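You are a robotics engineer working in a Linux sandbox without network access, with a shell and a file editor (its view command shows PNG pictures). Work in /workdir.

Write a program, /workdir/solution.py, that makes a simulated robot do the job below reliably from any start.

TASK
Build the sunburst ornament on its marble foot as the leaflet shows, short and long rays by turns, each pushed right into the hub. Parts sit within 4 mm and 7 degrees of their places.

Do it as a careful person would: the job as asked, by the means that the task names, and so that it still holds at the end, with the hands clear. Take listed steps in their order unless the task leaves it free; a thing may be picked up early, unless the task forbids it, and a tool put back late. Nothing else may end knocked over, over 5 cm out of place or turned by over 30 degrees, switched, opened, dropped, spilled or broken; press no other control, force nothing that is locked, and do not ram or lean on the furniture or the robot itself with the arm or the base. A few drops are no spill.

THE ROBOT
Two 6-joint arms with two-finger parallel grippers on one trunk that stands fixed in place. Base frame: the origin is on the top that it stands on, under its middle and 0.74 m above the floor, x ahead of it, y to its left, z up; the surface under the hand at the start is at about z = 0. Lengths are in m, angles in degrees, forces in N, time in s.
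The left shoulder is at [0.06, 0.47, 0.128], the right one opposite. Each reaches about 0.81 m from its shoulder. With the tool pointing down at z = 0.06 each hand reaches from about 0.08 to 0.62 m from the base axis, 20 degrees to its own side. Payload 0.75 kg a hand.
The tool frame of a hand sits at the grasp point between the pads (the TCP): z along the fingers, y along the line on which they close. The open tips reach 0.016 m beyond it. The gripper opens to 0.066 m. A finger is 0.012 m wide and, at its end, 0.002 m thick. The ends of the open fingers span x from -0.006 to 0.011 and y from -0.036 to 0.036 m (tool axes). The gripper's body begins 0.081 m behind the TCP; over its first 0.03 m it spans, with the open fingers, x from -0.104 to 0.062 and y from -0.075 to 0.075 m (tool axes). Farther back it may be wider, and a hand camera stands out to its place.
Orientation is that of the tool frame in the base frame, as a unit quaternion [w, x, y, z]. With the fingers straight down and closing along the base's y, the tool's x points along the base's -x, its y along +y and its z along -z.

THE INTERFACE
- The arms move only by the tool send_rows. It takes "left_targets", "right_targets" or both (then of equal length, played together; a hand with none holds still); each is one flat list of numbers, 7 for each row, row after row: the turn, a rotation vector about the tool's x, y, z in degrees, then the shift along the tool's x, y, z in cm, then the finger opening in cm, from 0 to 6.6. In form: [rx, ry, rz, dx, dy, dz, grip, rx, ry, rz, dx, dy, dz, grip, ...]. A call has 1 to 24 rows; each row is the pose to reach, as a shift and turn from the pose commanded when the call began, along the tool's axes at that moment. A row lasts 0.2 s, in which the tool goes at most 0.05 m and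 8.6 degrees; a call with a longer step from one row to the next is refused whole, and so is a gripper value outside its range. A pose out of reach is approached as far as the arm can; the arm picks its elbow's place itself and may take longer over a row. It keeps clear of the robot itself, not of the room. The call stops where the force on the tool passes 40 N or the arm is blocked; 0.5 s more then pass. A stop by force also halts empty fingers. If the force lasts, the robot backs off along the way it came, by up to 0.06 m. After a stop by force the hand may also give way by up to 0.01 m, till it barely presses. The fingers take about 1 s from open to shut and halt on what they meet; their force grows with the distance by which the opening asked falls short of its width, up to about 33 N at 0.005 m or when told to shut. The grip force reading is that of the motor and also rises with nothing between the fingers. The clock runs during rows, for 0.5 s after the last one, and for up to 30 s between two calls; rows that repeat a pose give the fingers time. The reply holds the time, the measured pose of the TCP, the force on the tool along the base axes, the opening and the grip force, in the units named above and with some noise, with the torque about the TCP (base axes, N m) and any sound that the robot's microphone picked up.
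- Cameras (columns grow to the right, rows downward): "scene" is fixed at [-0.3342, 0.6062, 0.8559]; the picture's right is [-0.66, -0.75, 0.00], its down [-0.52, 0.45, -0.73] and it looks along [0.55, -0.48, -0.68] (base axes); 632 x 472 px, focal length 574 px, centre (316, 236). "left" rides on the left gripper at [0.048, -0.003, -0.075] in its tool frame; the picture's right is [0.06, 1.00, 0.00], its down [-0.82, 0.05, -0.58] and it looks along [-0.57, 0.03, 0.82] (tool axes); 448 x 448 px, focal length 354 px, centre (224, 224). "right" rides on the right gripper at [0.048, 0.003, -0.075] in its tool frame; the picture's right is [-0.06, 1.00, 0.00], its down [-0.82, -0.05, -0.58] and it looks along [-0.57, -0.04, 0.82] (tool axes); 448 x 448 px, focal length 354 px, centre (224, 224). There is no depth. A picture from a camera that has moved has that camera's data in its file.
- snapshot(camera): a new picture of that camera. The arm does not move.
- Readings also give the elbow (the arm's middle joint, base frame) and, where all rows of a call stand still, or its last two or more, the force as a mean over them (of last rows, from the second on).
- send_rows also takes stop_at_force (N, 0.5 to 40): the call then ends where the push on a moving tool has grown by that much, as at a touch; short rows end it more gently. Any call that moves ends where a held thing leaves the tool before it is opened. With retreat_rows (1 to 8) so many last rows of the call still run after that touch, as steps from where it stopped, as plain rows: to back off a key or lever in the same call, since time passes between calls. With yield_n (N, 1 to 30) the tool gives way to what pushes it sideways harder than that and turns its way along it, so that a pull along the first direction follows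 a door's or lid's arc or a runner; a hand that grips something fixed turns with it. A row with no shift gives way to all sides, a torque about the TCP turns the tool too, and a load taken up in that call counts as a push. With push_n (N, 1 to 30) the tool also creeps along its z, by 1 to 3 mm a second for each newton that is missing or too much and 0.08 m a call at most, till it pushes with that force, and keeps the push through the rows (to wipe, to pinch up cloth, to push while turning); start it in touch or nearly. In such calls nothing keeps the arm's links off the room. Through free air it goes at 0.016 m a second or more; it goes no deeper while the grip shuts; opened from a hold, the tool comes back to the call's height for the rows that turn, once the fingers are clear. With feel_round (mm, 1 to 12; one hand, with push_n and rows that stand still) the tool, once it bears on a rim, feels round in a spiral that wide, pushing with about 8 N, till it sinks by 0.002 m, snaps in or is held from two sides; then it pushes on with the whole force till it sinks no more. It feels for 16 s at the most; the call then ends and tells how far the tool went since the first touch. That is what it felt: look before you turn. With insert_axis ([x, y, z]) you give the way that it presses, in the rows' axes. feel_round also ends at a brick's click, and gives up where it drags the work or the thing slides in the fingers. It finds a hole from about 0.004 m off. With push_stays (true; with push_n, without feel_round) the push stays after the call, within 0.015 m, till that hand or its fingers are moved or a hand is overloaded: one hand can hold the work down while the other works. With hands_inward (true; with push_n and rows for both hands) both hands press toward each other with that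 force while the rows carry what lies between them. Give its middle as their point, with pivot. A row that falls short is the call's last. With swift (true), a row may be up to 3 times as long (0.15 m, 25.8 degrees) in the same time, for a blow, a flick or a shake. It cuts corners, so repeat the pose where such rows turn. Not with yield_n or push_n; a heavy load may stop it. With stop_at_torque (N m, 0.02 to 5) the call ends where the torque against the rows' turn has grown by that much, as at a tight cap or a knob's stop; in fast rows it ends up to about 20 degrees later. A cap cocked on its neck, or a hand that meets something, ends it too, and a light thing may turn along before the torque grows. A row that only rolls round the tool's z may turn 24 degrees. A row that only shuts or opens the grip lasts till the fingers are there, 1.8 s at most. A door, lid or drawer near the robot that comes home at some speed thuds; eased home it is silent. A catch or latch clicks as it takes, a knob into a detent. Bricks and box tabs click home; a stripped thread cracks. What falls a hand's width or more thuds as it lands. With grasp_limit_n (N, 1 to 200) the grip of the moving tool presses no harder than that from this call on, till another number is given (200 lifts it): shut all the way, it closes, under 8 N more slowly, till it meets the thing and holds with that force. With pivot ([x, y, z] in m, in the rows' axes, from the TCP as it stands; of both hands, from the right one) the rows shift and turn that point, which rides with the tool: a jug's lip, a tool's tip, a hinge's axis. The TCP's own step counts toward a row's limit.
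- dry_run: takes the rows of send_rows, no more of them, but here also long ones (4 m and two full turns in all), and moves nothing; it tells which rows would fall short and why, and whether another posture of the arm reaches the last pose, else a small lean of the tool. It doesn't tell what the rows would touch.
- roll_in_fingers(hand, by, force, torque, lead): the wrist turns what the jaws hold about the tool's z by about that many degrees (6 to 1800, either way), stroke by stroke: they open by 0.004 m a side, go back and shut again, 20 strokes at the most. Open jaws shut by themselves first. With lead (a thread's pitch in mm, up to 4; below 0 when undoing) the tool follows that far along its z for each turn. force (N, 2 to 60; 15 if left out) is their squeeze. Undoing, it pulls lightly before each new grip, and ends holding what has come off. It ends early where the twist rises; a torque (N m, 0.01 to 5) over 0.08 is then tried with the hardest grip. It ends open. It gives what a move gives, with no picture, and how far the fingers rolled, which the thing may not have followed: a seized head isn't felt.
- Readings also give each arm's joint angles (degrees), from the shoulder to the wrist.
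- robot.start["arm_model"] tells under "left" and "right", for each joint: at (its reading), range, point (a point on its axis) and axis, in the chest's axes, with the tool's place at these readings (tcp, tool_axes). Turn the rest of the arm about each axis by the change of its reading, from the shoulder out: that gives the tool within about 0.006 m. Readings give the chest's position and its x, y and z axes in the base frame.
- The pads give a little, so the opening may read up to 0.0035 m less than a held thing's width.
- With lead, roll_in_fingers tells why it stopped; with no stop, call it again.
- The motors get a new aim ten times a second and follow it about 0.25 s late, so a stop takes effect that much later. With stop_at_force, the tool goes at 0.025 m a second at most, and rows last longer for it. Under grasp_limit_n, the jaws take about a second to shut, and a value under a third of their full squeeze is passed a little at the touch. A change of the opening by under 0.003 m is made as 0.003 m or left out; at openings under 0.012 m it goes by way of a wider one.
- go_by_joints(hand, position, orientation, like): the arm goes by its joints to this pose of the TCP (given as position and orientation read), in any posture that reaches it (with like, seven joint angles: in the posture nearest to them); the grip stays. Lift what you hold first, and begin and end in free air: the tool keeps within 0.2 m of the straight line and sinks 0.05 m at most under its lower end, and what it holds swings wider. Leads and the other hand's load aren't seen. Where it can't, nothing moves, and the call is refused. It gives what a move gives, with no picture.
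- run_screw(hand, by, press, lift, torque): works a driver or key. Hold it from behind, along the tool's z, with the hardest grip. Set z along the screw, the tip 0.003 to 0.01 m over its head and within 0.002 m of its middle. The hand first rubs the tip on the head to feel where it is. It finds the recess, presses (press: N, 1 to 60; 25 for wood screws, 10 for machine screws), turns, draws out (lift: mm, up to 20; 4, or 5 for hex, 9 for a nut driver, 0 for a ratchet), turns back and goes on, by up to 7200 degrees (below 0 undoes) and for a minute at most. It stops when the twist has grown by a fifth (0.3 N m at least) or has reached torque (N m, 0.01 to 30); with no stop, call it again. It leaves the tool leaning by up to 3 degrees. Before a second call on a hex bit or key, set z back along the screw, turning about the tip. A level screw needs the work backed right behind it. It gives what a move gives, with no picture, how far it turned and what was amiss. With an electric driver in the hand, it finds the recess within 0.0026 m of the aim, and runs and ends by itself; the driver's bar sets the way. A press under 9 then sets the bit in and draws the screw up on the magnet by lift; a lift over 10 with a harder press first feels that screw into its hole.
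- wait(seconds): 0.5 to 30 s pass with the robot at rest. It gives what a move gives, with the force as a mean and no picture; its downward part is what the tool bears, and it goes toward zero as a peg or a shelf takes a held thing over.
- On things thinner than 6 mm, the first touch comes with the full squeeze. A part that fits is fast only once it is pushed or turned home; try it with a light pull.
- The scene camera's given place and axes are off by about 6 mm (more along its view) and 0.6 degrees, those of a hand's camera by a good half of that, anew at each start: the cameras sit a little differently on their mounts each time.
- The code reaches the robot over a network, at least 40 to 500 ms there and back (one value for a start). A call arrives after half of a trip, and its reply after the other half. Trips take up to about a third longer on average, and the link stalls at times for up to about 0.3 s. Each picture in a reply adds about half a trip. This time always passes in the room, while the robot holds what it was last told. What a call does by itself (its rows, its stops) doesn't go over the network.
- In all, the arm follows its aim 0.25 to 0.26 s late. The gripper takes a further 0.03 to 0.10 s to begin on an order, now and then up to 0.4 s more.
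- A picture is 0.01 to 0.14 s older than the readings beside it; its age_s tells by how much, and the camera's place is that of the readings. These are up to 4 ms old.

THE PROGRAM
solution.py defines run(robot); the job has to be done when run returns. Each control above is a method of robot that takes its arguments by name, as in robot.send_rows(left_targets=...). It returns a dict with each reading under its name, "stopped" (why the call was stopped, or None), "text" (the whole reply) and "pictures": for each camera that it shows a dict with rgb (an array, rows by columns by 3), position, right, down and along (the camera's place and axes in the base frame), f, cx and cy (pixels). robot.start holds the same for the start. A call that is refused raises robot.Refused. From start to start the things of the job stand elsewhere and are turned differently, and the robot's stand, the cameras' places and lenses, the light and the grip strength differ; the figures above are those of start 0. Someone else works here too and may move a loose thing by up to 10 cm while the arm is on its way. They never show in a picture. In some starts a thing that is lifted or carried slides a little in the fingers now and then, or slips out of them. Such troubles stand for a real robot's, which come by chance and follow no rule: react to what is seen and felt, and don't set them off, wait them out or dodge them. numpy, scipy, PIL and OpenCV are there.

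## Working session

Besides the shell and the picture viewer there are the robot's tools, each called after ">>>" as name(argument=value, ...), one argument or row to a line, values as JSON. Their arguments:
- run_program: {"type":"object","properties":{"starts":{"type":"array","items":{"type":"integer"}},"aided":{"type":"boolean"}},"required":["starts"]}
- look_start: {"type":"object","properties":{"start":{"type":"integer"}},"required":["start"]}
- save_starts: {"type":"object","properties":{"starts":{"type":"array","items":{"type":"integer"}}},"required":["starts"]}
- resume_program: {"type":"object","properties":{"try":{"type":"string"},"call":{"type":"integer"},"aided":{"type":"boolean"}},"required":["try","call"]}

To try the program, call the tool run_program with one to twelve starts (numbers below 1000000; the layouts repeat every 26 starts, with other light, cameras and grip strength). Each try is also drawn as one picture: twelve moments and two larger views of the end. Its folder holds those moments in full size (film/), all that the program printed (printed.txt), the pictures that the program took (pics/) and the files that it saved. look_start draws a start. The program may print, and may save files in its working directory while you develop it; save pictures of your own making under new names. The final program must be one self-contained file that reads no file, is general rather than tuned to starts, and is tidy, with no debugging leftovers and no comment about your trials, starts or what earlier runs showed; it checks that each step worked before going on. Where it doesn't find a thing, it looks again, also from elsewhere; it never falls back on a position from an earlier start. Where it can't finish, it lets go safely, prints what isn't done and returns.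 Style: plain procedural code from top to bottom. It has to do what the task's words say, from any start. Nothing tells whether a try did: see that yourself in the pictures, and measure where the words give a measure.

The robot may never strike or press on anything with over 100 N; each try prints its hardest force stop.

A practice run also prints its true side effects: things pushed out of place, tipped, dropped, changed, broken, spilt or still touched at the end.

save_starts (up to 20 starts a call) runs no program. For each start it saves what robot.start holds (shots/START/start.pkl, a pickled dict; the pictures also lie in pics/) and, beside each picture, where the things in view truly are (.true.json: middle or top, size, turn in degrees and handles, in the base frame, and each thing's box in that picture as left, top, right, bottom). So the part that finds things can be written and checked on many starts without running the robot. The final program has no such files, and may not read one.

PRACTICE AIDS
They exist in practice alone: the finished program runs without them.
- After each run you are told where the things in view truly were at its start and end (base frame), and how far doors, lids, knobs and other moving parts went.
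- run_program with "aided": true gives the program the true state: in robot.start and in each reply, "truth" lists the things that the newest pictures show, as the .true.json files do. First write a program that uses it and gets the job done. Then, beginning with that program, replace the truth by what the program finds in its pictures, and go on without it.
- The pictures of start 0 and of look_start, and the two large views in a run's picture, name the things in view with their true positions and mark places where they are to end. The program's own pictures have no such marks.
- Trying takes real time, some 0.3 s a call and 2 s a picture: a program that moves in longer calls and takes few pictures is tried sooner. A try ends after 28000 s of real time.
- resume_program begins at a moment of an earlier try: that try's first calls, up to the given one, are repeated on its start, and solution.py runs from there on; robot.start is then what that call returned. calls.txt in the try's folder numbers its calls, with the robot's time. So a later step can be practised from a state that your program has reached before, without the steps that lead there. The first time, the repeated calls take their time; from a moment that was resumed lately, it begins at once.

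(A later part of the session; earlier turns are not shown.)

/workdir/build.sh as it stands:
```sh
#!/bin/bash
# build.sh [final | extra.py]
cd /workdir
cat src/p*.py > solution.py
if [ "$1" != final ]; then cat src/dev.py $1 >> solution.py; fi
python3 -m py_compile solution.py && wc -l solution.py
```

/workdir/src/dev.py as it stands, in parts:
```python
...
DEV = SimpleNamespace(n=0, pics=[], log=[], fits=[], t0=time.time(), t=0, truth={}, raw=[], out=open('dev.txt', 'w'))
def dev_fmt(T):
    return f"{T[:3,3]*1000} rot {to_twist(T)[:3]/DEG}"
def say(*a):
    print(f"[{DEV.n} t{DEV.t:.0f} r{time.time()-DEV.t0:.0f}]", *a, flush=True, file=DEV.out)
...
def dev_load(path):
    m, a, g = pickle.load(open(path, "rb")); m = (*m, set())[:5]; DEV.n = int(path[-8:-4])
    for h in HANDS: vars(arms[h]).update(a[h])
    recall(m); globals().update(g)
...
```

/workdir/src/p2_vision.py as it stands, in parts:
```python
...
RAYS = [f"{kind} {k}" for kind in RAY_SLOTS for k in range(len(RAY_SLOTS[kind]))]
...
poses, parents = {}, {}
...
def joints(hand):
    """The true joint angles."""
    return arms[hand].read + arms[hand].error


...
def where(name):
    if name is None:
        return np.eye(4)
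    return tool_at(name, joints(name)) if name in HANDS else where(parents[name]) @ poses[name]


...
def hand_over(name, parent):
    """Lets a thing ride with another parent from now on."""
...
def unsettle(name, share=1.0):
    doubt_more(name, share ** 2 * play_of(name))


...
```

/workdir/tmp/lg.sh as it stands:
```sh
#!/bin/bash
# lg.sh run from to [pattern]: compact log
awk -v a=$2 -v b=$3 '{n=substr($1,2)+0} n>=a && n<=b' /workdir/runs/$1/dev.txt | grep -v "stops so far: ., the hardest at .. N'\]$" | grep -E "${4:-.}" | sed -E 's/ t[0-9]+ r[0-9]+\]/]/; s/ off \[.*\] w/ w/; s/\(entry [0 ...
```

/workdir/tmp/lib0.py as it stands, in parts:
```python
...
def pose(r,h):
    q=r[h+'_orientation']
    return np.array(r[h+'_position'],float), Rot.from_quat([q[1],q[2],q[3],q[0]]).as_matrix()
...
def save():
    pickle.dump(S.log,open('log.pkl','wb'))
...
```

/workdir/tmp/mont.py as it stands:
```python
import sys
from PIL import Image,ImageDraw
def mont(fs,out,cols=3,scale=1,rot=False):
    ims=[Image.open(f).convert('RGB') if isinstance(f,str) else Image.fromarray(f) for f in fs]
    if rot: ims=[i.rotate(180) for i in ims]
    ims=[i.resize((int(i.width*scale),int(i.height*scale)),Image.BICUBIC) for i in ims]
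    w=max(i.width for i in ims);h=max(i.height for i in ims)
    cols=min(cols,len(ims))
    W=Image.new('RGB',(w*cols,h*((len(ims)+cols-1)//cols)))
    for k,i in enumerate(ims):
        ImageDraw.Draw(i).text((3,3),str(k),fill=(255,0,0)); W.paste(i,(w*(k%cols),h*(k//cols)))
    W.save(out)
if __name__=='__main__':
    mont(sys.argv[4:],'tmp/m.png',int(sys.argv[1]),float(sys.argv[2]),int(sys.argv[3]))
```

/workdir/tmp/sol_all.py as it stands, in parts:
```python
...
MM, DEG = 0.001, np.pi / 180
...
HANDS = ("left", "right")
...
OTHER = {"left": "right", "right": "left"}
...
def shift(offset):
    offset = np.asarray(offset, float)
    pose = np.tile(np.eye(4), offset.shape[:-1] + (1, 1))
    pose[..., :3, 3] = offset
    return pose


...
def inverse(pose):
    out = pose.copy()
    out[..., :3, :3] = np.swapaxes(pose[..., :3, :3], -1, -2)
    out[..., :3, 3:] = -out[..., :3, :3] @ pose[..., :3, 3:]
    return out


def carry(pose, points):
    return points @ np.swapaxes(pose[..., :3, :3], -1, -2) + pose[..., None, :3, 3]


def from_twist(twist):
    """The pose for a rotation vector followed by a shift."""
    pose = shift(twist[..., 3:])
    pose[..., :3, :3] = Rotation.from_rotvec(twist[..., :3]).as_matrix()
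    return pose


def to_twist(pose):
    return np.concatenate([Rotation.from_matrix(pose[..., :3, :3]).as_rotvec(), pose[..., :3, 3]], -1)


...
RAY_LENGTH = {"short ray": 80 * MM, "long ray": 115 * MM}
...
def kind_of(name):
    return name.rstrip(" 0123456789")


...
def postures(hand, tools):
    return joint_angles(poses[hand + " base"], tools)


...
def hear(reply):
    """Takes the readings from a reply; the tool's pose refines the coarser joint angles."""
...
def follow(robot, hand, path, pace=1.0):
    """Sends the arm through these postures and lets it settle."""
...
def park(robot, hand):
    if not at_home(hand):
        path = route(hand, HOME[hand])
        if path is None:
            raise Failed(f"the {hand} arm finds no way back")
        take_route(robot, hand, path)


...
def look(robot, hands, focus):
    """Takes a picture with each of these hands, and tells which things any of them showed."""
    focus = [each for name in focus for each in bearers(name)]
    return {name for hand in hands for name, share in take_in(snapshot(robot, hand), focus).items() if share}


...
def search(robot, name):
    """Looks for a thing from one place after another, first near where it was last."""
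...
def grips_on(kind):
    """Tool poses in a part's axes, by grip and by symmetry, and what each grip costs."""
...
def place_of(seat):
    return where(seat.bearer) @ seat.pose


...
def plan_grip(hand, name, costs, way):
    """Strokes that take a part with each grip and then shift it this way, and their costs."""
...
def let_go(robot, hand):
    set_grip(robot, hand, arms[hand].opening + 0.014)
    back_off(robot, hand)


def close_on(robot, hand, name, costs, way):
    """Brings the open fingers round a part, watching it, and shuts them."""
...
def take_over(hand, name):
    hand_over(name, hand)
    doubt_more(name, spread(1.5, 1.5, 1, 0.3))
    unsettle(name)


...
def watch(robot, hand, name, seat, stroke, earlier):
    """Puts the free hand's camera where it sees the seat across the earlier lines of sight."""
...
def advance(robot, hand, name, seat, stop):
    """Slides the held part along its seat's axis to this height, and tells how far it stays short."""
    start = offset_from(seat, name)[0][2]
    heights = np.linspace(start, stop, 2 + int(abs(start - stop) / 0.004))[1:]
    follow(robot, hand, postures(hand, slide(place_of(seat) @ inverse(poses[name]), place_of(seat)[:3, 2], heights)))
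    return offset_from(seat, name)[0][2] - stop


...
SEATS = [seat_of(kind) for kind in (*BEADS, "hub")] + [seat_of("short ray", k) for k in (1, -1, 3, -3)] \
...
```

```bash
cd /workdir && awk '{n=substr($1,2)+0} n>=161 && n<=200' runs/019_start21/dev.txt | grep -E "mouth|seen|go insert|TROUBLE|PASS|REPLY" | sed -E 's/ t[0-9]+ r[0-9]+\]/]/; s/\(entry [0-9]+\) //; s/ w [0-9.]+$//' | tr -s ' ' | cut -c1-170 | head -30; grep -h "go insert" runs/019_*/dev.txt runs/018*/dev.txt | sed -E 's/.*go insert//' | tr -d '[].' | awk '{ if ($6<30) print }' | head -20
```

```text
[161] mouth [-0.74 1.94 20.63] tilt 0.4 +-0.25 F [-1.4, 1.5, 2.2] off [-0.13 -0.2 -0.17 0.91 0.04 -1.28]
[162] mouth [ 0.69 0. 23.1 ] tilt 0.1 +-0.25 F [-1.7, -0.9, 1.8] off [ 0.05 -0.09 0.05 0.58 -0.04 -0.62]
[164] seen [ 1.85 0.71 23.01] tilt 1.5 +-0.36
[165] mouth [-0.04 0.73 23.15] tilt 0.1 +-0.36 F [-1.6, -1.0, 1.0] off [-0.15 -0.02 0.12 -1.04 -0.07 0.82]
[166] mouth [-0.96 0.81 22.39] tilt 0.0 +-0.36 F [-1.0, -0.8, 2.5] off [-0.25 0.03 -0.15 -0.42 -0.28 0.22]
[167] mouth [-0.74 -0.82 22.91] tilt 0.1 +-0.36 F [-0.5, 0.6, 3.1] off [ 0.07 0.13 -0.16 -0.02 0.02 0.13]
[168] mouth [-0.65 -1.41 22.64] tilt 0.2 +-0.36 F [-1.4, 0.5, 1.3] off [ 0.12 0.09 -0.08 -0.71 0.02 0.64]
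[170] seen [-0.45 -1.78 22.52] tilt 0.3 +-0.21
[171] mouth [-0.36 -0.19 23.51] tilt 0.2 +-0.21 F [-0.1, 1.1, 2.8] off [ 0.16 0.16 -0.07 0.29 0.29 -0.32]
[173] seen [-0.36 -0.04 23.47] tilt 0.2 +-0.17
[174] mouth [ 1.78 -0.71 18.53] tilt 0.5 +-0.17 F [0.0, -0.1, 5.1] off [0.15 0.25 0.28 0.12 0.1 0.25]
[175] mouth [-2.28 -1.31 26.48] tilt 0.3 +-0.17 F [2.5, -1.6, -7.9] off [-0.1 -0.06 -0.49 -0.07 -0.46 -0.26]
[179] seen [-0.04 -1.05 28.36] tilt 1.1 +-0.31
[180] mouth [ 0.27 -0.84 21.17] tilt 0.2 +-0.31 F [-0.4, 1.7, 1.5] off [ 0.23 -0.22 -0.02 0.8 0.28 -0.47]
[181] mouth [ 1.14 -0.62 22.44] tilt 0.3 +-0.31 F [-0.9, 0.6, 2.4] off [-0.13 -0.28 0.06 0.7 -0.58 -0.77]
[182] mouth [-0.27 0.67 22.6 ] tilt 0.2 +-0.31 F [-2.0, 3.3, 0.3] off [-0.12 -0.04 0.08 -0.99 -0.05 0.74]
[183] mouth [ 0.35 0.97 24.93] tilt 0.2 +-0.31 F [-0.6, 0.3, 1.4] off [-0.02 0.18 0.07 0.2 0.16 -0.17]
[185] seen [ 0.5 0.84 24.93] tilt 0.2 +-0.25
[186] mouth [ 0.73 -0.08 24.22] tilt 0.2 +-0.25 F [-1.1, -1.3, 2.9] off [-0.03 0.03 0.09 0.1 -0.16 -0.23]
[187] mouth [ 0.39 -0.17 23.95] tilt 0.1 +-0.25 F [0.2, 0.6, 3.3] off [ 0.1 0.07 0.1 -0.22 0.17 0.25]
[189] seen [ 0.49 -0.1 23.99] tilt 0.1 +-0.22
[190] mouth [ 1.41 0.37 17.46] tilt 0.3 +-0.22 F [-0.5, 0.4, 2.8] off [ 0.11 0.16 0.29 -0.01 0.29 0.19]
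[191] mouth [-3.19 -0.8 26.81] tilt 0.7 +-0.22 F [2.2, -1.7, -7.4] off [-0.09 0.1 -0.32 -2.43 -0.14 2.08]
[196] seen [-0.47 1.63 30.72] tilt 1.5 +-0.38
[196] TROUBLE Failed("the left arm doesn't reach that far") lost set()
[196] PASS hub left
 right   75   -4  130  140   21 -147 cost 29 best 29 of 1
 left  -74   -3  129 -136   21  145 cost 22 best 22 of 1
 right   71  -11  139  133   24 -143 cost 12 best 12 of 1
 left  -74   -2  129 -134   21  143 cost 18 best 18 of 1
 left  -75   -2  127 -124   16  -48 cost 41 best 41 of 1
 left  -70  -18  130  -31   29 -138 cost 11 best 11 of 1
 left  -75   -3  127 -121   16  -51 cost 29 best 29 of 1
 left  -75    5  117 -113   15  -59 cost 19 best 19 of 1
 left  -75    5  117 -113   15  -59 cost 14 best 14 of 1
 left  -75    5  117 -113   15  -59 cost 14 best 14 of 1
 left  -75    5  117 -113   15  -59 cost 14 best 14 of 1
 left  -75   -4  127 -121   16  -51 cost 29 best 29 of 1
 right  70 -20 131  30  29 138 cost 08 best 08 of 1
 left  -74   -2  129 -138   22  146 cost 21 best 21 of 1grep: runs/018*/dev.txt: No such file or directory
```

```bash
cd /workdir/tmp && cat > final.py <<'E'
from load import *
import re
def final(run):
    L=open(run+'/dev.txt').read().split('\n')[-22:]; P={}; par={}
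    for l in L:
        m=re.search(r'\]\s+(.+?) on (.+?) \[(.*?)\] rot \[(.*?)\]',l)
        if m: P[m[1]]=from_twist(np.r_[np.array(m[4].split(),float)*DEG,np.array(m[3].split(),float)*MM]); par[m[1]]=m[2]
    return P,par
for run in sys.argv[1:]:
    P,par=final(run)
    if par.get('hub')!='foot': continue
    H=P['hub']; H0=SEATS[2].pose; out=[]
    if H[0,0]<0: continue
    for n in RAYS:
        if par[n]!='hub': continue
        c=Z*RAY_LENGTH[kind_of(n)]/2; s=min(SEATS[3:],key=lambda s:np.linalg.norm(s.pose[:3,3]-P[n][:3,3]))
        dh=carry(P[n],c[None])[0]-carry(s.pose,c[None])[0]; df=carry(H@P[n],c[None])[0]-carry(H0@s.pose,c[None])[0]
        out.append((s.socket,f"{s.socket}:{np.linalg.norm(dh)*1000:.1f}/{np.linalg.norm(df)*1000:.1f}/{np.degrees(np.arccos((H@P[n])[:3,2]@s.pose[:3,2])):.0f}d"))
    d=to_twist(inverse(H0)@H)
    print(run.split('/')[-1][4:].ljust(8),'hub',(d[3:]*1000).round(1),(d[:3]/DEG).round(1),*[o[1] for o in sorted(out)])
E
python3 final.py ../runs/019_*
```

```text
start1   hub [-1.2  0.5  0.5] [-0.4 -1.   0.1] -3:2.0/3.5/4d -2:3.6/5.6/5d -1:1.8/4.1/4d 0:2.9/2.9/3d 1:1.8/1.7/2d 2:3.0/2.6/3d 3:1.7/1.0/2d
start12  hub [0.4 0.1 0.1] [ 0.1  1.  -0.9] -3:2.0/0.9/2d -2:4.0/3.7/4d -1:1.9/0.9/2d 0:2.8/4.2/4d 1:1.8/3.1/5d 2:2.8/4.1/5d 3:1.7/3.0/4d
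start15  hub [-1.1  0.3  0.2] [-0.1 -1.  -0.3] -3:1.5/3.2/4d -2:3.6/5.0/5d -1:2.6/3.9/4d 0:2.3/3.8/2d 1:2.9/1.0/3d 2:4.4/2.0/4d 3:3.5/1.6/4d
start17  hub [-0.6  0.4 -0.1] [-0.  -0.8 -1.2] -3:2.9/4.2/5d -2:3.4/5.6/5d -1:1.8/3.3/4d 0:1.1/2.2/1d 1:1.8/0.6/2d 2:3.2/2.0/3d 3:2.0/1.1/3d
start23  hub [-0.8  0.3  0.7] [ 0.1 -1.1  0.3] -3:2.4/3.6/5d -2:2.7/4.0/4d -1:1.7/3.4/4d 0:1.3/3.7/3d 1:2.1/0.8/3d 2:3.8/2.6/4d 3:2.1/0.6/2d
start24  hub [ 1.1 -0.9  0.7] [ 0.4  1.8 -1.4] -3:1.6/1.6/1d -1:1.6/2.3/1d 1:1.7/5.0/5d 2:3.0/6.0/6d 3:1.9/4.5/6d
start6   hub [0.5 0.1 0.1] [ 0.1  0.9 -4.7] -3:2.0/5.2/5d -2:3.8/7.5/7d -1:1.7/2.4/3d 0:2.9/4.6/4d 1:1.9/3.6/5d 2:4.0/7.8/7d 3:1.8/5.5/7d
start7   hub [0.1 0.1 0.8] [-0.  -0.7 -0.2] -3:1.7/1.6/4d -1:1.2/1.7/3d 1:2.0/1.8/3d 3:2.1/1.0/3d
start9   hub [-0.1  0.7  0.4] [-0.2 -0.8 -0.5] -3:1.9/2.7/4d -2:3.8/5.3/5d -1:2.0/2.7/4d 0:1.8/3.3/2d 1:1.5/1.4/2d 2:2.6/1.4/3d 3:1.6/0.9/2d
```

```bash
cd /workdir && python3 -c "
from PIL import Image
im=Image.open('runs/019_start12/film.png'); print(im.size)
w,h=im.size; im.crop((0,int(h*0.58),w,h)).save('tmp/m.png')"; cat runs/019_start12/printed.txt; cat shots/12/pics/000_scene.true.json | head -c 1500
```

```text
(1280, 1000)
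the small bead is not where it was
not done: []
{"time_s": 0.0, "things": [{"name": "large bead", "centre": [0.058, 0.274, 0.016], "size": [0.039, 0.039, 0.032], "yaw": -90.0, "tilt": 0, "foot_top_z": [0.0, 0.032], "box": [245, 206, 265, 226]}, {"name": "small bead", "centre": [0.227, 0.104, 0.011], "size": [0.028, 0.028, 0.021], "yaw": 144.0, "tilt": 0, "foot_top_z": [0.0, 0.021], "box": [365, 242, 380, 257]}, {"name": "round hub", "centre": [0.221, 0.266, 0.064], "size": [0.084, 0.018, 0.082], "yaw": -85.0, "tilt": 0, "foot_top_z": [0.023, 0.105], "box": [317, 156, 346, 198]}, {"name": "short ray", "centre": [0.186, -0.16, 0.049], "size": [0.013, 0.013, 0.08], "yaw": -71.0, "tilt": 0, "foot_top_z": [0.009, 0.089], "box": [430, 349, 441, 372]}, {"name": "long ray", "centre": [0.242, -0.166, 0.066], "size": [0.013, 0.013, 0.115], "yaw": -71.0, "tilt": 2, "foot_top_z": [0.008, 0.124], "box": [461, 328, 480, 360]}, {"name": "short ray", "centre": [0.201, -0.202, 0.049], "size": [0.013, 0.013, 0.08], "yaw": -71.0, "tilt": 0, "foot_top_z": [0.009, 0.089], "box": [452, 368, 465, 390]}, {"name": "long ray", "centre": [0.255, -0.206, 0.066], "size": [0.013, 0.013, 0.115], "yaw": -71.0, "tilt": 2, "foot_top_z": [0.008, 0.124], "box": [484, 345, 502, 378]}, {"name": "short ray", "centre": [0.215, -0.243, 0.049], "size": [0.013, 0.013, 0.08], "yaw": -71.0, "tilt": 0, "foot_top_z": [0.009, 0.089], "box": [476, 388, 490, 410]}, {"name": "long ray", "centre": [0.274, -0.247, 0.066], "size": [0.013, 0.013, 0.115], "yaw": -71.0, "tilt": 
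```

View /workdir/tmp/m.png

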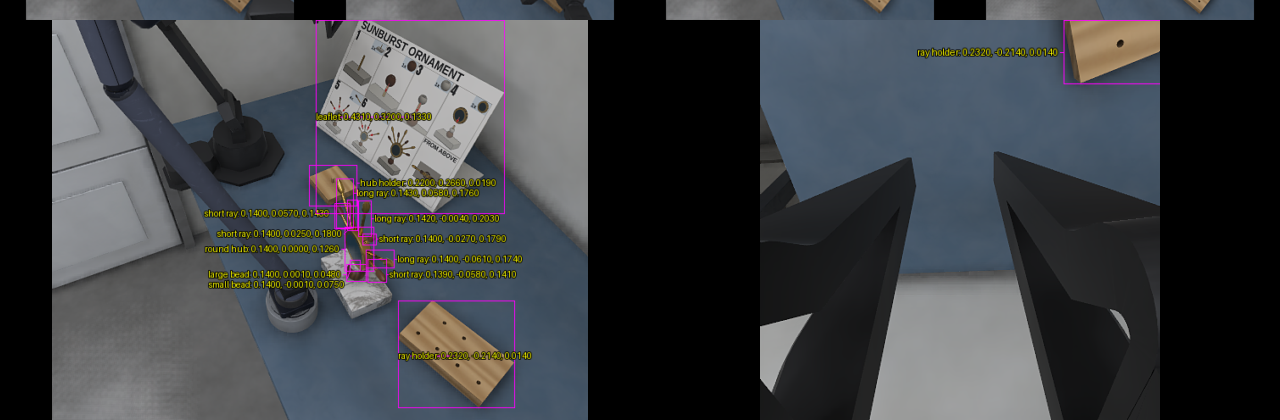

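```bash
cd /workdir && for s in 12 17 23 9; do echo start $s; grep FITTED runs/019_start$s/dev.txt | tail -8 | sed -E 's/ t[0-9]+ r[0-9]+\]/]/; s/FITTED //; s/ (hub|foot) \[[^]]*\] True//' | tr -s ' '; done; ls runs/019_start12/ck*; tail -3 runs/019_start12/calls.txt; tail -19 runs/019_start12/dev.txt | grep "bead\|hub on"
```

```text
start 12
[171] hub hub [ 0.66 0.6 125.5 ] rot [ 0.05 0.77 -0.4 ]
[201] short ray 3 hub [ 0.18 0.22 125.21] rot [-0.02 0.63 -0.36]
[234] short ray 2 hub [ 0.59 0.17 125.02] rot [ 0.43 1.4 -0.63]
[264] short ray 1 hub [ 0.27 0.51 125.57] rot [-0.11 1.05 -0.17]
[301] short ray 0 hub [ -0.24 0.52 125.21] rot [-0.06 -0.12 -0.19]
[336] long ray 2 hub [ 1.29 -0.13 125.69] rot [-1.15 3.01 -0.48]
[374] long ray 0 hub [ 0.19 0.4 125.18] rot [ 0.11 1.01 -0.97]
[408] long ray 1 hub [ 0.35 0.09 125.1 ] rot [ 0.11 0.98 -0.88]
start 17
[159] hub hub [ 0.57 -0.28 125.27] rot [-0.15 0.59 -0.56]
[190] short ray 3 hub [ 0.06 -0.21 125.28] rot [-0.15 0.36 0.16]
[230] short ray 0 hub [ -0.44 0.13 124.79] rot [-0.11 0.16 -0.21]
[264] short ray 2 hub [ 0.2 0.3 125.38] rot [-0.12 0.96 0.13]
[318] short ray 1 hub [ 0.66 -0.01 125.23] rot [-0.1 1.13 -2.23]
[358] long ray 2 hub [ 1.24 0.26 125.59] rot [-0.21 2.63 -0.8 ]
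[397] long ray 0 hub [ 0.36 0.2 125.21] rot [-0.09 0.96 -0.83]
[428] long ray 1 hub [ -0.59 0.36 124.93] rot [-0.05 -0.83 -1.15]
start 23
[170] hub hub [ 0.16 -0.17 125.59] rot [-0.03 -0.51 0.02]
[204] short ray 0 hub [ 0.16 0.13 125.64] rot [-0.06 0.53 -0.09]
[233] short ray 1 hub [ 0.48 -0.16 126.12] rot [-0.13 0.66 -0.39]
[278] short ray 3 hub [ 0.26 -0.37 126.08] rot [ 0.25 0.9 -0.27]
[354] short ray 2 hub [ -0.29 -0.1 125.58] rot [ 0.08 -1.16 0.01]
[384] long ray 2 hub [ 1.14 0.01 126.01] rot [0.11 2.16 1.21]
[417] long ray 0 hub [ -1.01 0.28 125.92] rot [ 0.05 -1.01 0.18]
[449] long ray 1 hub [ -0.83 0.3 125.7 ] rot [ 0.08 -1.14 0.3 ]
start 9
[156] hub hub [ 0.64 0.23 125.57] rot [-0.09 0.84 -0.24]
[192] short ray 1 hub [ 0.44 0.23 125.66] rot [-0.01 0.19 0.19]
[223] short ray 3 hub [ -0.4 0.01 125.36] rot [ 0.03 -0.53 0.31]
[253] short ray 2 hub [ 0.45 0.17 125.79] rot [-0.9 1.21 0.91]
[302] short ray 0 hub [ -0.84 -2.03 124.49] rot [ 0.49 0.18 -0.45]
[370] long ray 2 hub [ 1.06 -0.31 125.77] rot [-0.14 1.27 -0.3 ]
[402] long ray 0 hub [ 0.07 0.94 125.39] rot [-0.23 -0.34 -0.65]
[434] long ray 1 hub [ -0.09 0.68 125.43] rot [-0.24 -0.75 -0.46]
runs/019_start12/ck0030.pkl
runs/019_start12/ck0098.pkl
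runs/019_start12/ck0102.pkl
runs/019_start12/ck0138.pkl
runs/019_start12/ck0171.pkl
runs/019_start12/ck0201.pkl
runs/019_start12/ck0234.pkl
runs/019_start12/ck0264.pkl
runs/019_start12/ck0301.pkl
runs/019_start12/ck0336.pkl
runs/019_start12/ck0374.pkl
runs/019_start12/ck0408.pkl
408 673.7 s snapshot
409 678.9 s send_rows
410 684.1 s send_rows
[410 t684 r1061]    large bead on foot [-0.79 -0.26 48.83] rot [-0.42  0.23 -1.05]
[410 t684 r1061]    small bead on foot [ 0.54 -0.08 74.32] rot [ 0.16 -0.27  0.02]
[410 t684 r1061]    hub on foot [  0.35   0.09 125.1 ] rot [ 0.11  0.98 -0.88]
```

```bash
cd /workdir && cat > tmp/x_push.py <<'E'


def dev_main(robot):
    dev_load("/workdir/runs/019_start12/ck0408.pkl"); hear(robot.start)
    name, seat = "long ray 1", SEATS[-1]
    tools, costs = grips_on("long ray")
    costs = np.where(np.abs(tools[0 * np.arange(len(tools)), 0, 2, 3] * 0 + tools[:, 0, 2, 3]) > 0.09, costs, np.inf)
    hand = min(HANDS, key=lambda h: plan_grip(h, name, costs, -0.02 * Z).costs.min())
    park(robot, OTHER[hand])
    close_on(robot, hand, name, costs, -0.02 * Z)
    take_over(hand, name); DEV.seat = seat
    eyes = [where(hand + " camera")[:3, 3]]
    watch(robot, hand, name, seat, np.array([joints(hand)] * 2), eyes)
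    look(robot, [OTHER[hand]], [name, "hub"])
    for stop in (-3, -7, -11, -15, -19):
        try:
            tool = place_of(seat) @ shift(stop * MM * Z) @ inverse(poses[name])
            follow(robot, hand, postures(hand, tool[None]), 0.3)
        except Failed as e:
            say(e); break
        unsettle(name, 0.5); unsettle("hub", 0.5)
        look(robot, [OTHER[hand]], [name, "hub"]); say("hub", dev_fmt(poses["hub"]))
    advance(robot, hand, name, seat, 0)
    hand_over(name, "hub"); unsettle(name, 1.5); unsettle("hub")
    let_go(robot, hand)
    look(robot, [hand, OTHER[hand]], [name]); say("hub", dev_fmt(poses["hub"]), "ray", dev_fmt(poses[name]))
E
./build.sh tmp/x_push.py
```

```text
1872 solution.py
```

>>> resume_program(
  try="019_start12",
  call=408,
)

```text
start 12: the program ran to its end; ended at 717 s after 28 calls; force stops 0; side effects: none; picture: runs/020_start12/film.png
truly, at the start (base frame, m): large bead middle [0.058, 0.274, 0.016], turned -90.0 degrees; small bead middle [0.227, 0.104, 0.011], turned 144.0 degrees; round hub middle [0.221, 0.266, 0.064], turned -85.0 degrees; short ray middle [0.186, -0.16, 0.049], turned -71.0 degrees; long ray middle [0.242, -0.166, 0.066], turned -71.0 degrees; short ray middle [0.201, -0.202, 0.049], turned -71.0 degrees; long ray middle [0.255, -0.206, 0.066], turned -71.0 degrees; short ray middle [0.215, -0.243, 0.049], turned -71.0 degrees; long ray middle [0.274, -0.247, 0.066], turned -71.0 degrees; short ray middle [0.229, -0.285, 0.049], turned -71.0 degrees; ray holder middle [0.232, -0.214, 0.014], turned -71.0 degrees; leaflet middle [0.431, 0.32, 0.133], turned -75.0 degrees; hub holder middle [0.221, 0.266, 0.019], turned -85.0 degrees; marble foot middle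 [0.14, 0.0, 0.053], turned -90.0 degrees
truly, at the end (base frame, m): large bead middle [0.14, 0.001, 0.048], turned -14.0 degrees; small bead middle [0.14, -0.001, 0.075], turned 142.0 degrees; round hub middle [0.14, 0.001, 0.126], turned -92.0 degrees; short ray middle [0.141, 0.059, 0.141], turned -177.0 degrees; long ray middle [0.144, 0.061, 0.174], turned -115.0 degrees; short ray middle [0.138, -0.057, 0.143], turned 43.0 degrees; long ray middle [0.141, 0.003, 0.203], turned 149.0 degrees; short ray middle [0.14, 0.027, 0.179], turned -31.0 degrees; long ray middle [0.139, -0.058, 0.176], turned 66.0 degrees; short ray middle [0.139, -0.024, 0.18], turned 105.0 degrees; marble foot middle [0.14, 0.0, 0.053], turned -90.0 degrees; hub holder middle [0.22, 0.266, 0.019], turned -85.0 degrees; ray holder middle [0.232, -0.214, 0.014], turned -71.0 degrees; leaflet middle [0.431, 0.32, 0.133], turned -75.0 degrees
```

```bash
cd /workdir && W=170 tmp/lg.sh 020_start12 415 440 "mouth|seen|REPLY|hub \[|grip"
```

```text
[418] grip right 0 -> 11.5 mm 32.7 N
[421] seen [-0.51 -0.44 1.14] tilt 3.6 +-1.65
[422] mouth [-0.6 0.07 0.35] tilt 0.4 +-1.65 F [-4.8, -12.3, 0.6] w 11.5
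[423] seen [-0.52 0.18 0.44] tilt 0.7 +-1.77
[423] hub [ 0.33 0.25 124.92] rot [ 0. 0.8 -0.84]
[424] mouth [-2.04 -0.19 0.31] tilt 1.0 +-1.77 F [3.5, 7.0, 15.9] w 11.5
[425] seen [-1.05 0.37 0.45] tilt 2.2 +-1.86
[425] hub [ -0.1 0.23 124.84] rot [ 0.06 -0.4 -0.99]
[426] mouth [-1.79 0.2 0.38] tilt 1.3 +-1.86 F [-1.2, -6.8, 8.5] w 11.5
[427] seen [-1.44 0.51 0.73] tilt 1.8 +-1.95
[427] hub [ -0.25 0.18 124.89] rot [-0.02 -0.89 -1.16]
[428] mouth [-4.34 -3.24 0.4 ] tilt 2.3 +-1.95 F [-1.2, -5.2, 14.7] w 11.5
[429] seen [-2.44 1.15 0.64] tilt 2.1 +-2.04
[429] hub [ -0.5 -0.12 124.86] rot [ 0.3 -1.25 -1.41]
[430] mouth [-2.41 -1.06 0.68] tilt 2.6 +-2.04 F [5.2, 8.8, 15.8] w 11.5
[431] seen [-1.82 0.69 0.78] tilt 2.3 +-2.11
[431] hub [ -0.52 -0.32 124.89] rot [ 0.42 -1.21 -1.59]
[432] mouth [-0.27 0.36 0.94] tilt 0.3 +-2.11 F [-5.6, -12.4, 0.6] w 11.5
[433] grip right 26 -> 25.6 mm 0.1 N
[436] seen [-0.02 -0.19 0.77] tilt 2.2 +-0.24
[436] hub [ -0.47 -0.43 124.94] rot [ 0.08 -0.97 -1.51] ray [-0.02 -0.19 20.77] rot [-1.69 -1.36 -1.32]
[436] short ray 0 on hub [-19.6 0.61 7.1 ] rot [ -0.63 -75.42 3.43]
[436] short ray 1 on hub [19.02 0.06 6.83] rot [-0.15 75.22 -1.7 ]
[436] short ray 2 on hub [-8.02 0.36 19.22] rot [ 1.51 -26.95 -0.75]
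[436] short ray 3 on hub [ 7.62 0.44 19.31] rot [ 0.76 27.52 -0.18]
[436] long ray 0 on hub [-15. -0.23 14.65] rot [ -3.62 -51.69 0.83]
[436] long ray 1 on hub [-0.02 -0.19 20.77] rot [-1.69 -1.36 -1.32]
[436] long ray 2 on hub [14.32 -0.03 14.15] rot [-0.47 51.48 0.39]
```

```bash
cd /workdir && sed -i 's/for stop in (-3, -7, -11, -15, -19):/for stop in (-3, -15, -25, -32, -39, -46):/' tmp/x_push.py && ./build.sh tmp/x_push.py
```

```text
1872 solution.py
```

>>> resume_program(
  try="019_start12",
  call=408,
)

```text
start 12: the program ran to its end; ended at 721 s after 31 calls; force stops 0; side effects: none; picture: runs/021_start12/film.png
truly, at the start (base frame, m): large bead middle [0.058, 0.274, 0.016], turned -90.0 degrees; small bead middle [0.227, 0.104, 0.011], turned 144.0 degrees; round hub middle [0.221, 0.266, 0.064], turned -85.0 degrees; short ray middle [0.186, -0.16, 0.049], turned -71.0 degrees; long ray middle [0.242, -0.166, 0.066], turned -71.0 degrees; short ray middle [0.201, -0.202, 0.049], turned -71.0 degrees; long ray middle [0.255, -0.206, 0.066], turned -71.0 degrees; short ray middle [0.215, -0.243, 0.049], turned -71.0 degrees; long ray middle [0.274, -0.247, 0.066], turned -71.0 degrees; short ray middle [0.229, -0.285, 0.049], turned -71.0 degrees; ray holder middle [0.232, -0.214, 0.014], turned -71.0 degrees; leaflet middle [0.431, 0.32, 0.133], turned -75.0 degrees; hub holder middle [0.221, 0.266, 0.019], turned -85.0 degrees; marble foot middle [0.14, 0.0, 0.053], turned -90.0 degrees
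truly, at the end (base frame, m): large bead middle [0.14, 0.001, 0.048], turned -13.0 degrees; small bead middle [0.14, -0.001, 0.075], turned 142.0 degrees; round hub middle [0.14, 0.0, 0.126], turned -91.0 degrees; short ray middle [0.14, 0.057, 0.143], turned -176.0 degrees; long ray middle [0.143, 0.058, 0.176], turned -114.0 degrees; short ray middle [0.138, -0.058, 0.141], turned 40.0 degrees; long ray middle [0.14, -0.002, 0.203], turned 169.0 degrees; short ray middle [0.139, 0.025, 0.18], turned -31.0 degrees; long ray middle [0.139, -0.061, 0.174], turned 65.0 degrees; short ray middle [0.139, -0.027, 0.179], turned 106.0 degrees; marble foot middle [0.14, 0.0, 0.053], turned -90.0 degrees; hub holder middle [0.22, 0.266, 0.019], turned -85.0 degrees; ray holder middle [0.232, -0.214, 0.014], turned -71.0 degrees; leaflet middle [0.431, 0.32, 0.133], turned -75.0 degrees
```

```bash
cd /workdir && W=170 tmp/lg.sh 021_start12 422 440 "mouth|seen|REPLY|grip"
```

```text
[422] seen [-0.21 -0.68 1.13] tilt 3.5 +-1.66
[423] mouth [-0.05 -0.12 0.6 ] tilt 0.4 +-1.66 F [-5.5, -11.8, 0.5] w 11.5
[424] seen [ 0.37 -0.14 0.91] tilt 1.3 +-1.77
[425] mouth [-4.04 -3.13 0.45] tilt 2.0 +-1.78 F [-0.5, -2.6, 17.0] w 11.5
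[426] seen [-1.85 0.99 0.79] tilt 3.0 +-1.88
[427] mouth [-5.78 -6.86 -0.16] tilt 3.2 +-1.88 F [1.0, 0.3, 26.3] w 11.5
[428] seen [-2.43 1.26 0.54] tilt 3.9 +-1.98
[429] mouth [-6.56 -8.43 -6.17] tilt 3.4 +-1.98 F [-0.9, -1.0, 23.5] w 11.5
[430] seen [-3.15 2.58 -6.08] tilt 4.1 +-2.08
[431] mouth [-6.9 -5.9 -7.02] tilt 4.0 +-2.08 F [4.5, 7.0, 21.7] w 11.5
[432] seen [-4.09 3.47 -6.28] tilt 4.9 +-2.15
[433] mouth [ -7.8 -8.59 -22.22] tilt 2.6 +-2.14 F [0.0, -0.1, 21.6] w 7.2
[434] seen [ -3.11 4.02 -18.27] tilt 4.1 +-2.87
[435] mouth [0.91 0.97 3.27] tilt 0.3 +-2.87 F [-2.1, -2.7, 0.6] w 7.2
[436] grip right 21 -> 21.2 mm 0.0 N
[439] seen [-0.11 0.51 0.81] tilt 0.6 +-0.25
```

```bash
cd /workdir && W=150 tmp/lg.sh 019_start6 44 58 "grip|in hand|pic|INSERT|seen|go "; echo; W=150 tmp/lg.sh 019_start6 204 217 "grip|in hand|pic|INSERT|seen|go "; python3 tmp/mont.py 3 0.5 0 runs/019_start7/o0304.jpg runs/019_start7/o0313.jpg runs/019_start7/o0317.jpg runs/019_start6/o0051.jpg runs/019_start6/o0210.jpg
```

```text
[44] go move_to_view left [ -55. 9. 136. -108. 61. 72.] cost 4.2 best 4.2 of 23
[45] pic 45 left foot:0.79/1 sr0:0.72/1 sr1:0.75/1 sr2:0.62/0 sr3:0.49/1 lr0:0.75/3 lr1:0.75/0 lr2:0.66/1
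[46] pic 46 right foot:0.82/3 
[46] seen [ 2.91 -2. 82.09] tilt 8.2 +-0.36
[51] pic 51 left foot:0.82/4 sr0:0.71/2 sr1:0.75/2 sr2:0.81/1 lr0:0.82/3 lr1:0.69/1 lr2:0.64/3
[52] pic 52 right foot:0.89/2 
[52] seen [ 0.89 0.21 74.61] tilt 0.7 +-0.22
[56] pic 56 left foot:0.76/2 foot:0.82/0 sr0:0.72/1 sr1:0.76/1 sr2:0.88/0 lr0:0.80/0 lr1:0.66/0 lr2:0.67/1
[57] pic 57 right foot:0.91/0 
[57] seen [-0.32 -0.04 76. ] tilt 0.2 +-0.20

[204] pic 204 right sr3:0.40/2 sr3:0.43/3 sr3:0.63/3 lr2:0.53/3
[204] in hand pad [-0.76 0.01 75.13] lean -10 roll -1 w 11.5
[204] INSERT short ray 3 right
[206] go insert right [ 55. -21. 150. 103. 42. 117.] cost 0.4 best 0.4 of 34
[209] grip left 66 -> 65.5 mm 0.0 N
[209] go move_to_view left [-71. 33. 48. -18. 93. 127.] cost 3.6 best 3.6 of 72
[210] pic 210 left foot:0.78/22 foot:0.89/0 hub:0.61/2 hub:0.60/1 hub:0.66/1 sr1:0.49/2 sr3:0.63/8 sr3:0.68/2 sr3:0.69/1
[211] pic 211 right foot:0.66/7 foot:0.79/4 hub:0.41/6 hub:0.54/1 hub:0.55/1 sr3:0.42/7 sr3:0.42/1 sr3:0.44/0
[211] seen [ 3.77 -2.14 45.91] tilt 1.5 +-0.36
[216] pic 216 left foot:0.36/11 foot:0.84/1 hub:0.63/5 hub:0.63/1 hub:0.64/1 sr1:0.51/7 sr3:0.56/3 sr3:0.60/1 sr3:0.60/1
[217] pic 217 right foot:0.65/10 foot:0.76/4 foot:0.77/1 hub:0.54/9 hub:0.55/1 hub:0.54/0 sr1:0.65/10 sr3:0.43/1 sr3:0.42/0 sr3:0.41/0
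[217] seen [ 0.02 -0.48 23.9 ] tilt 0.8 +-0.23
```

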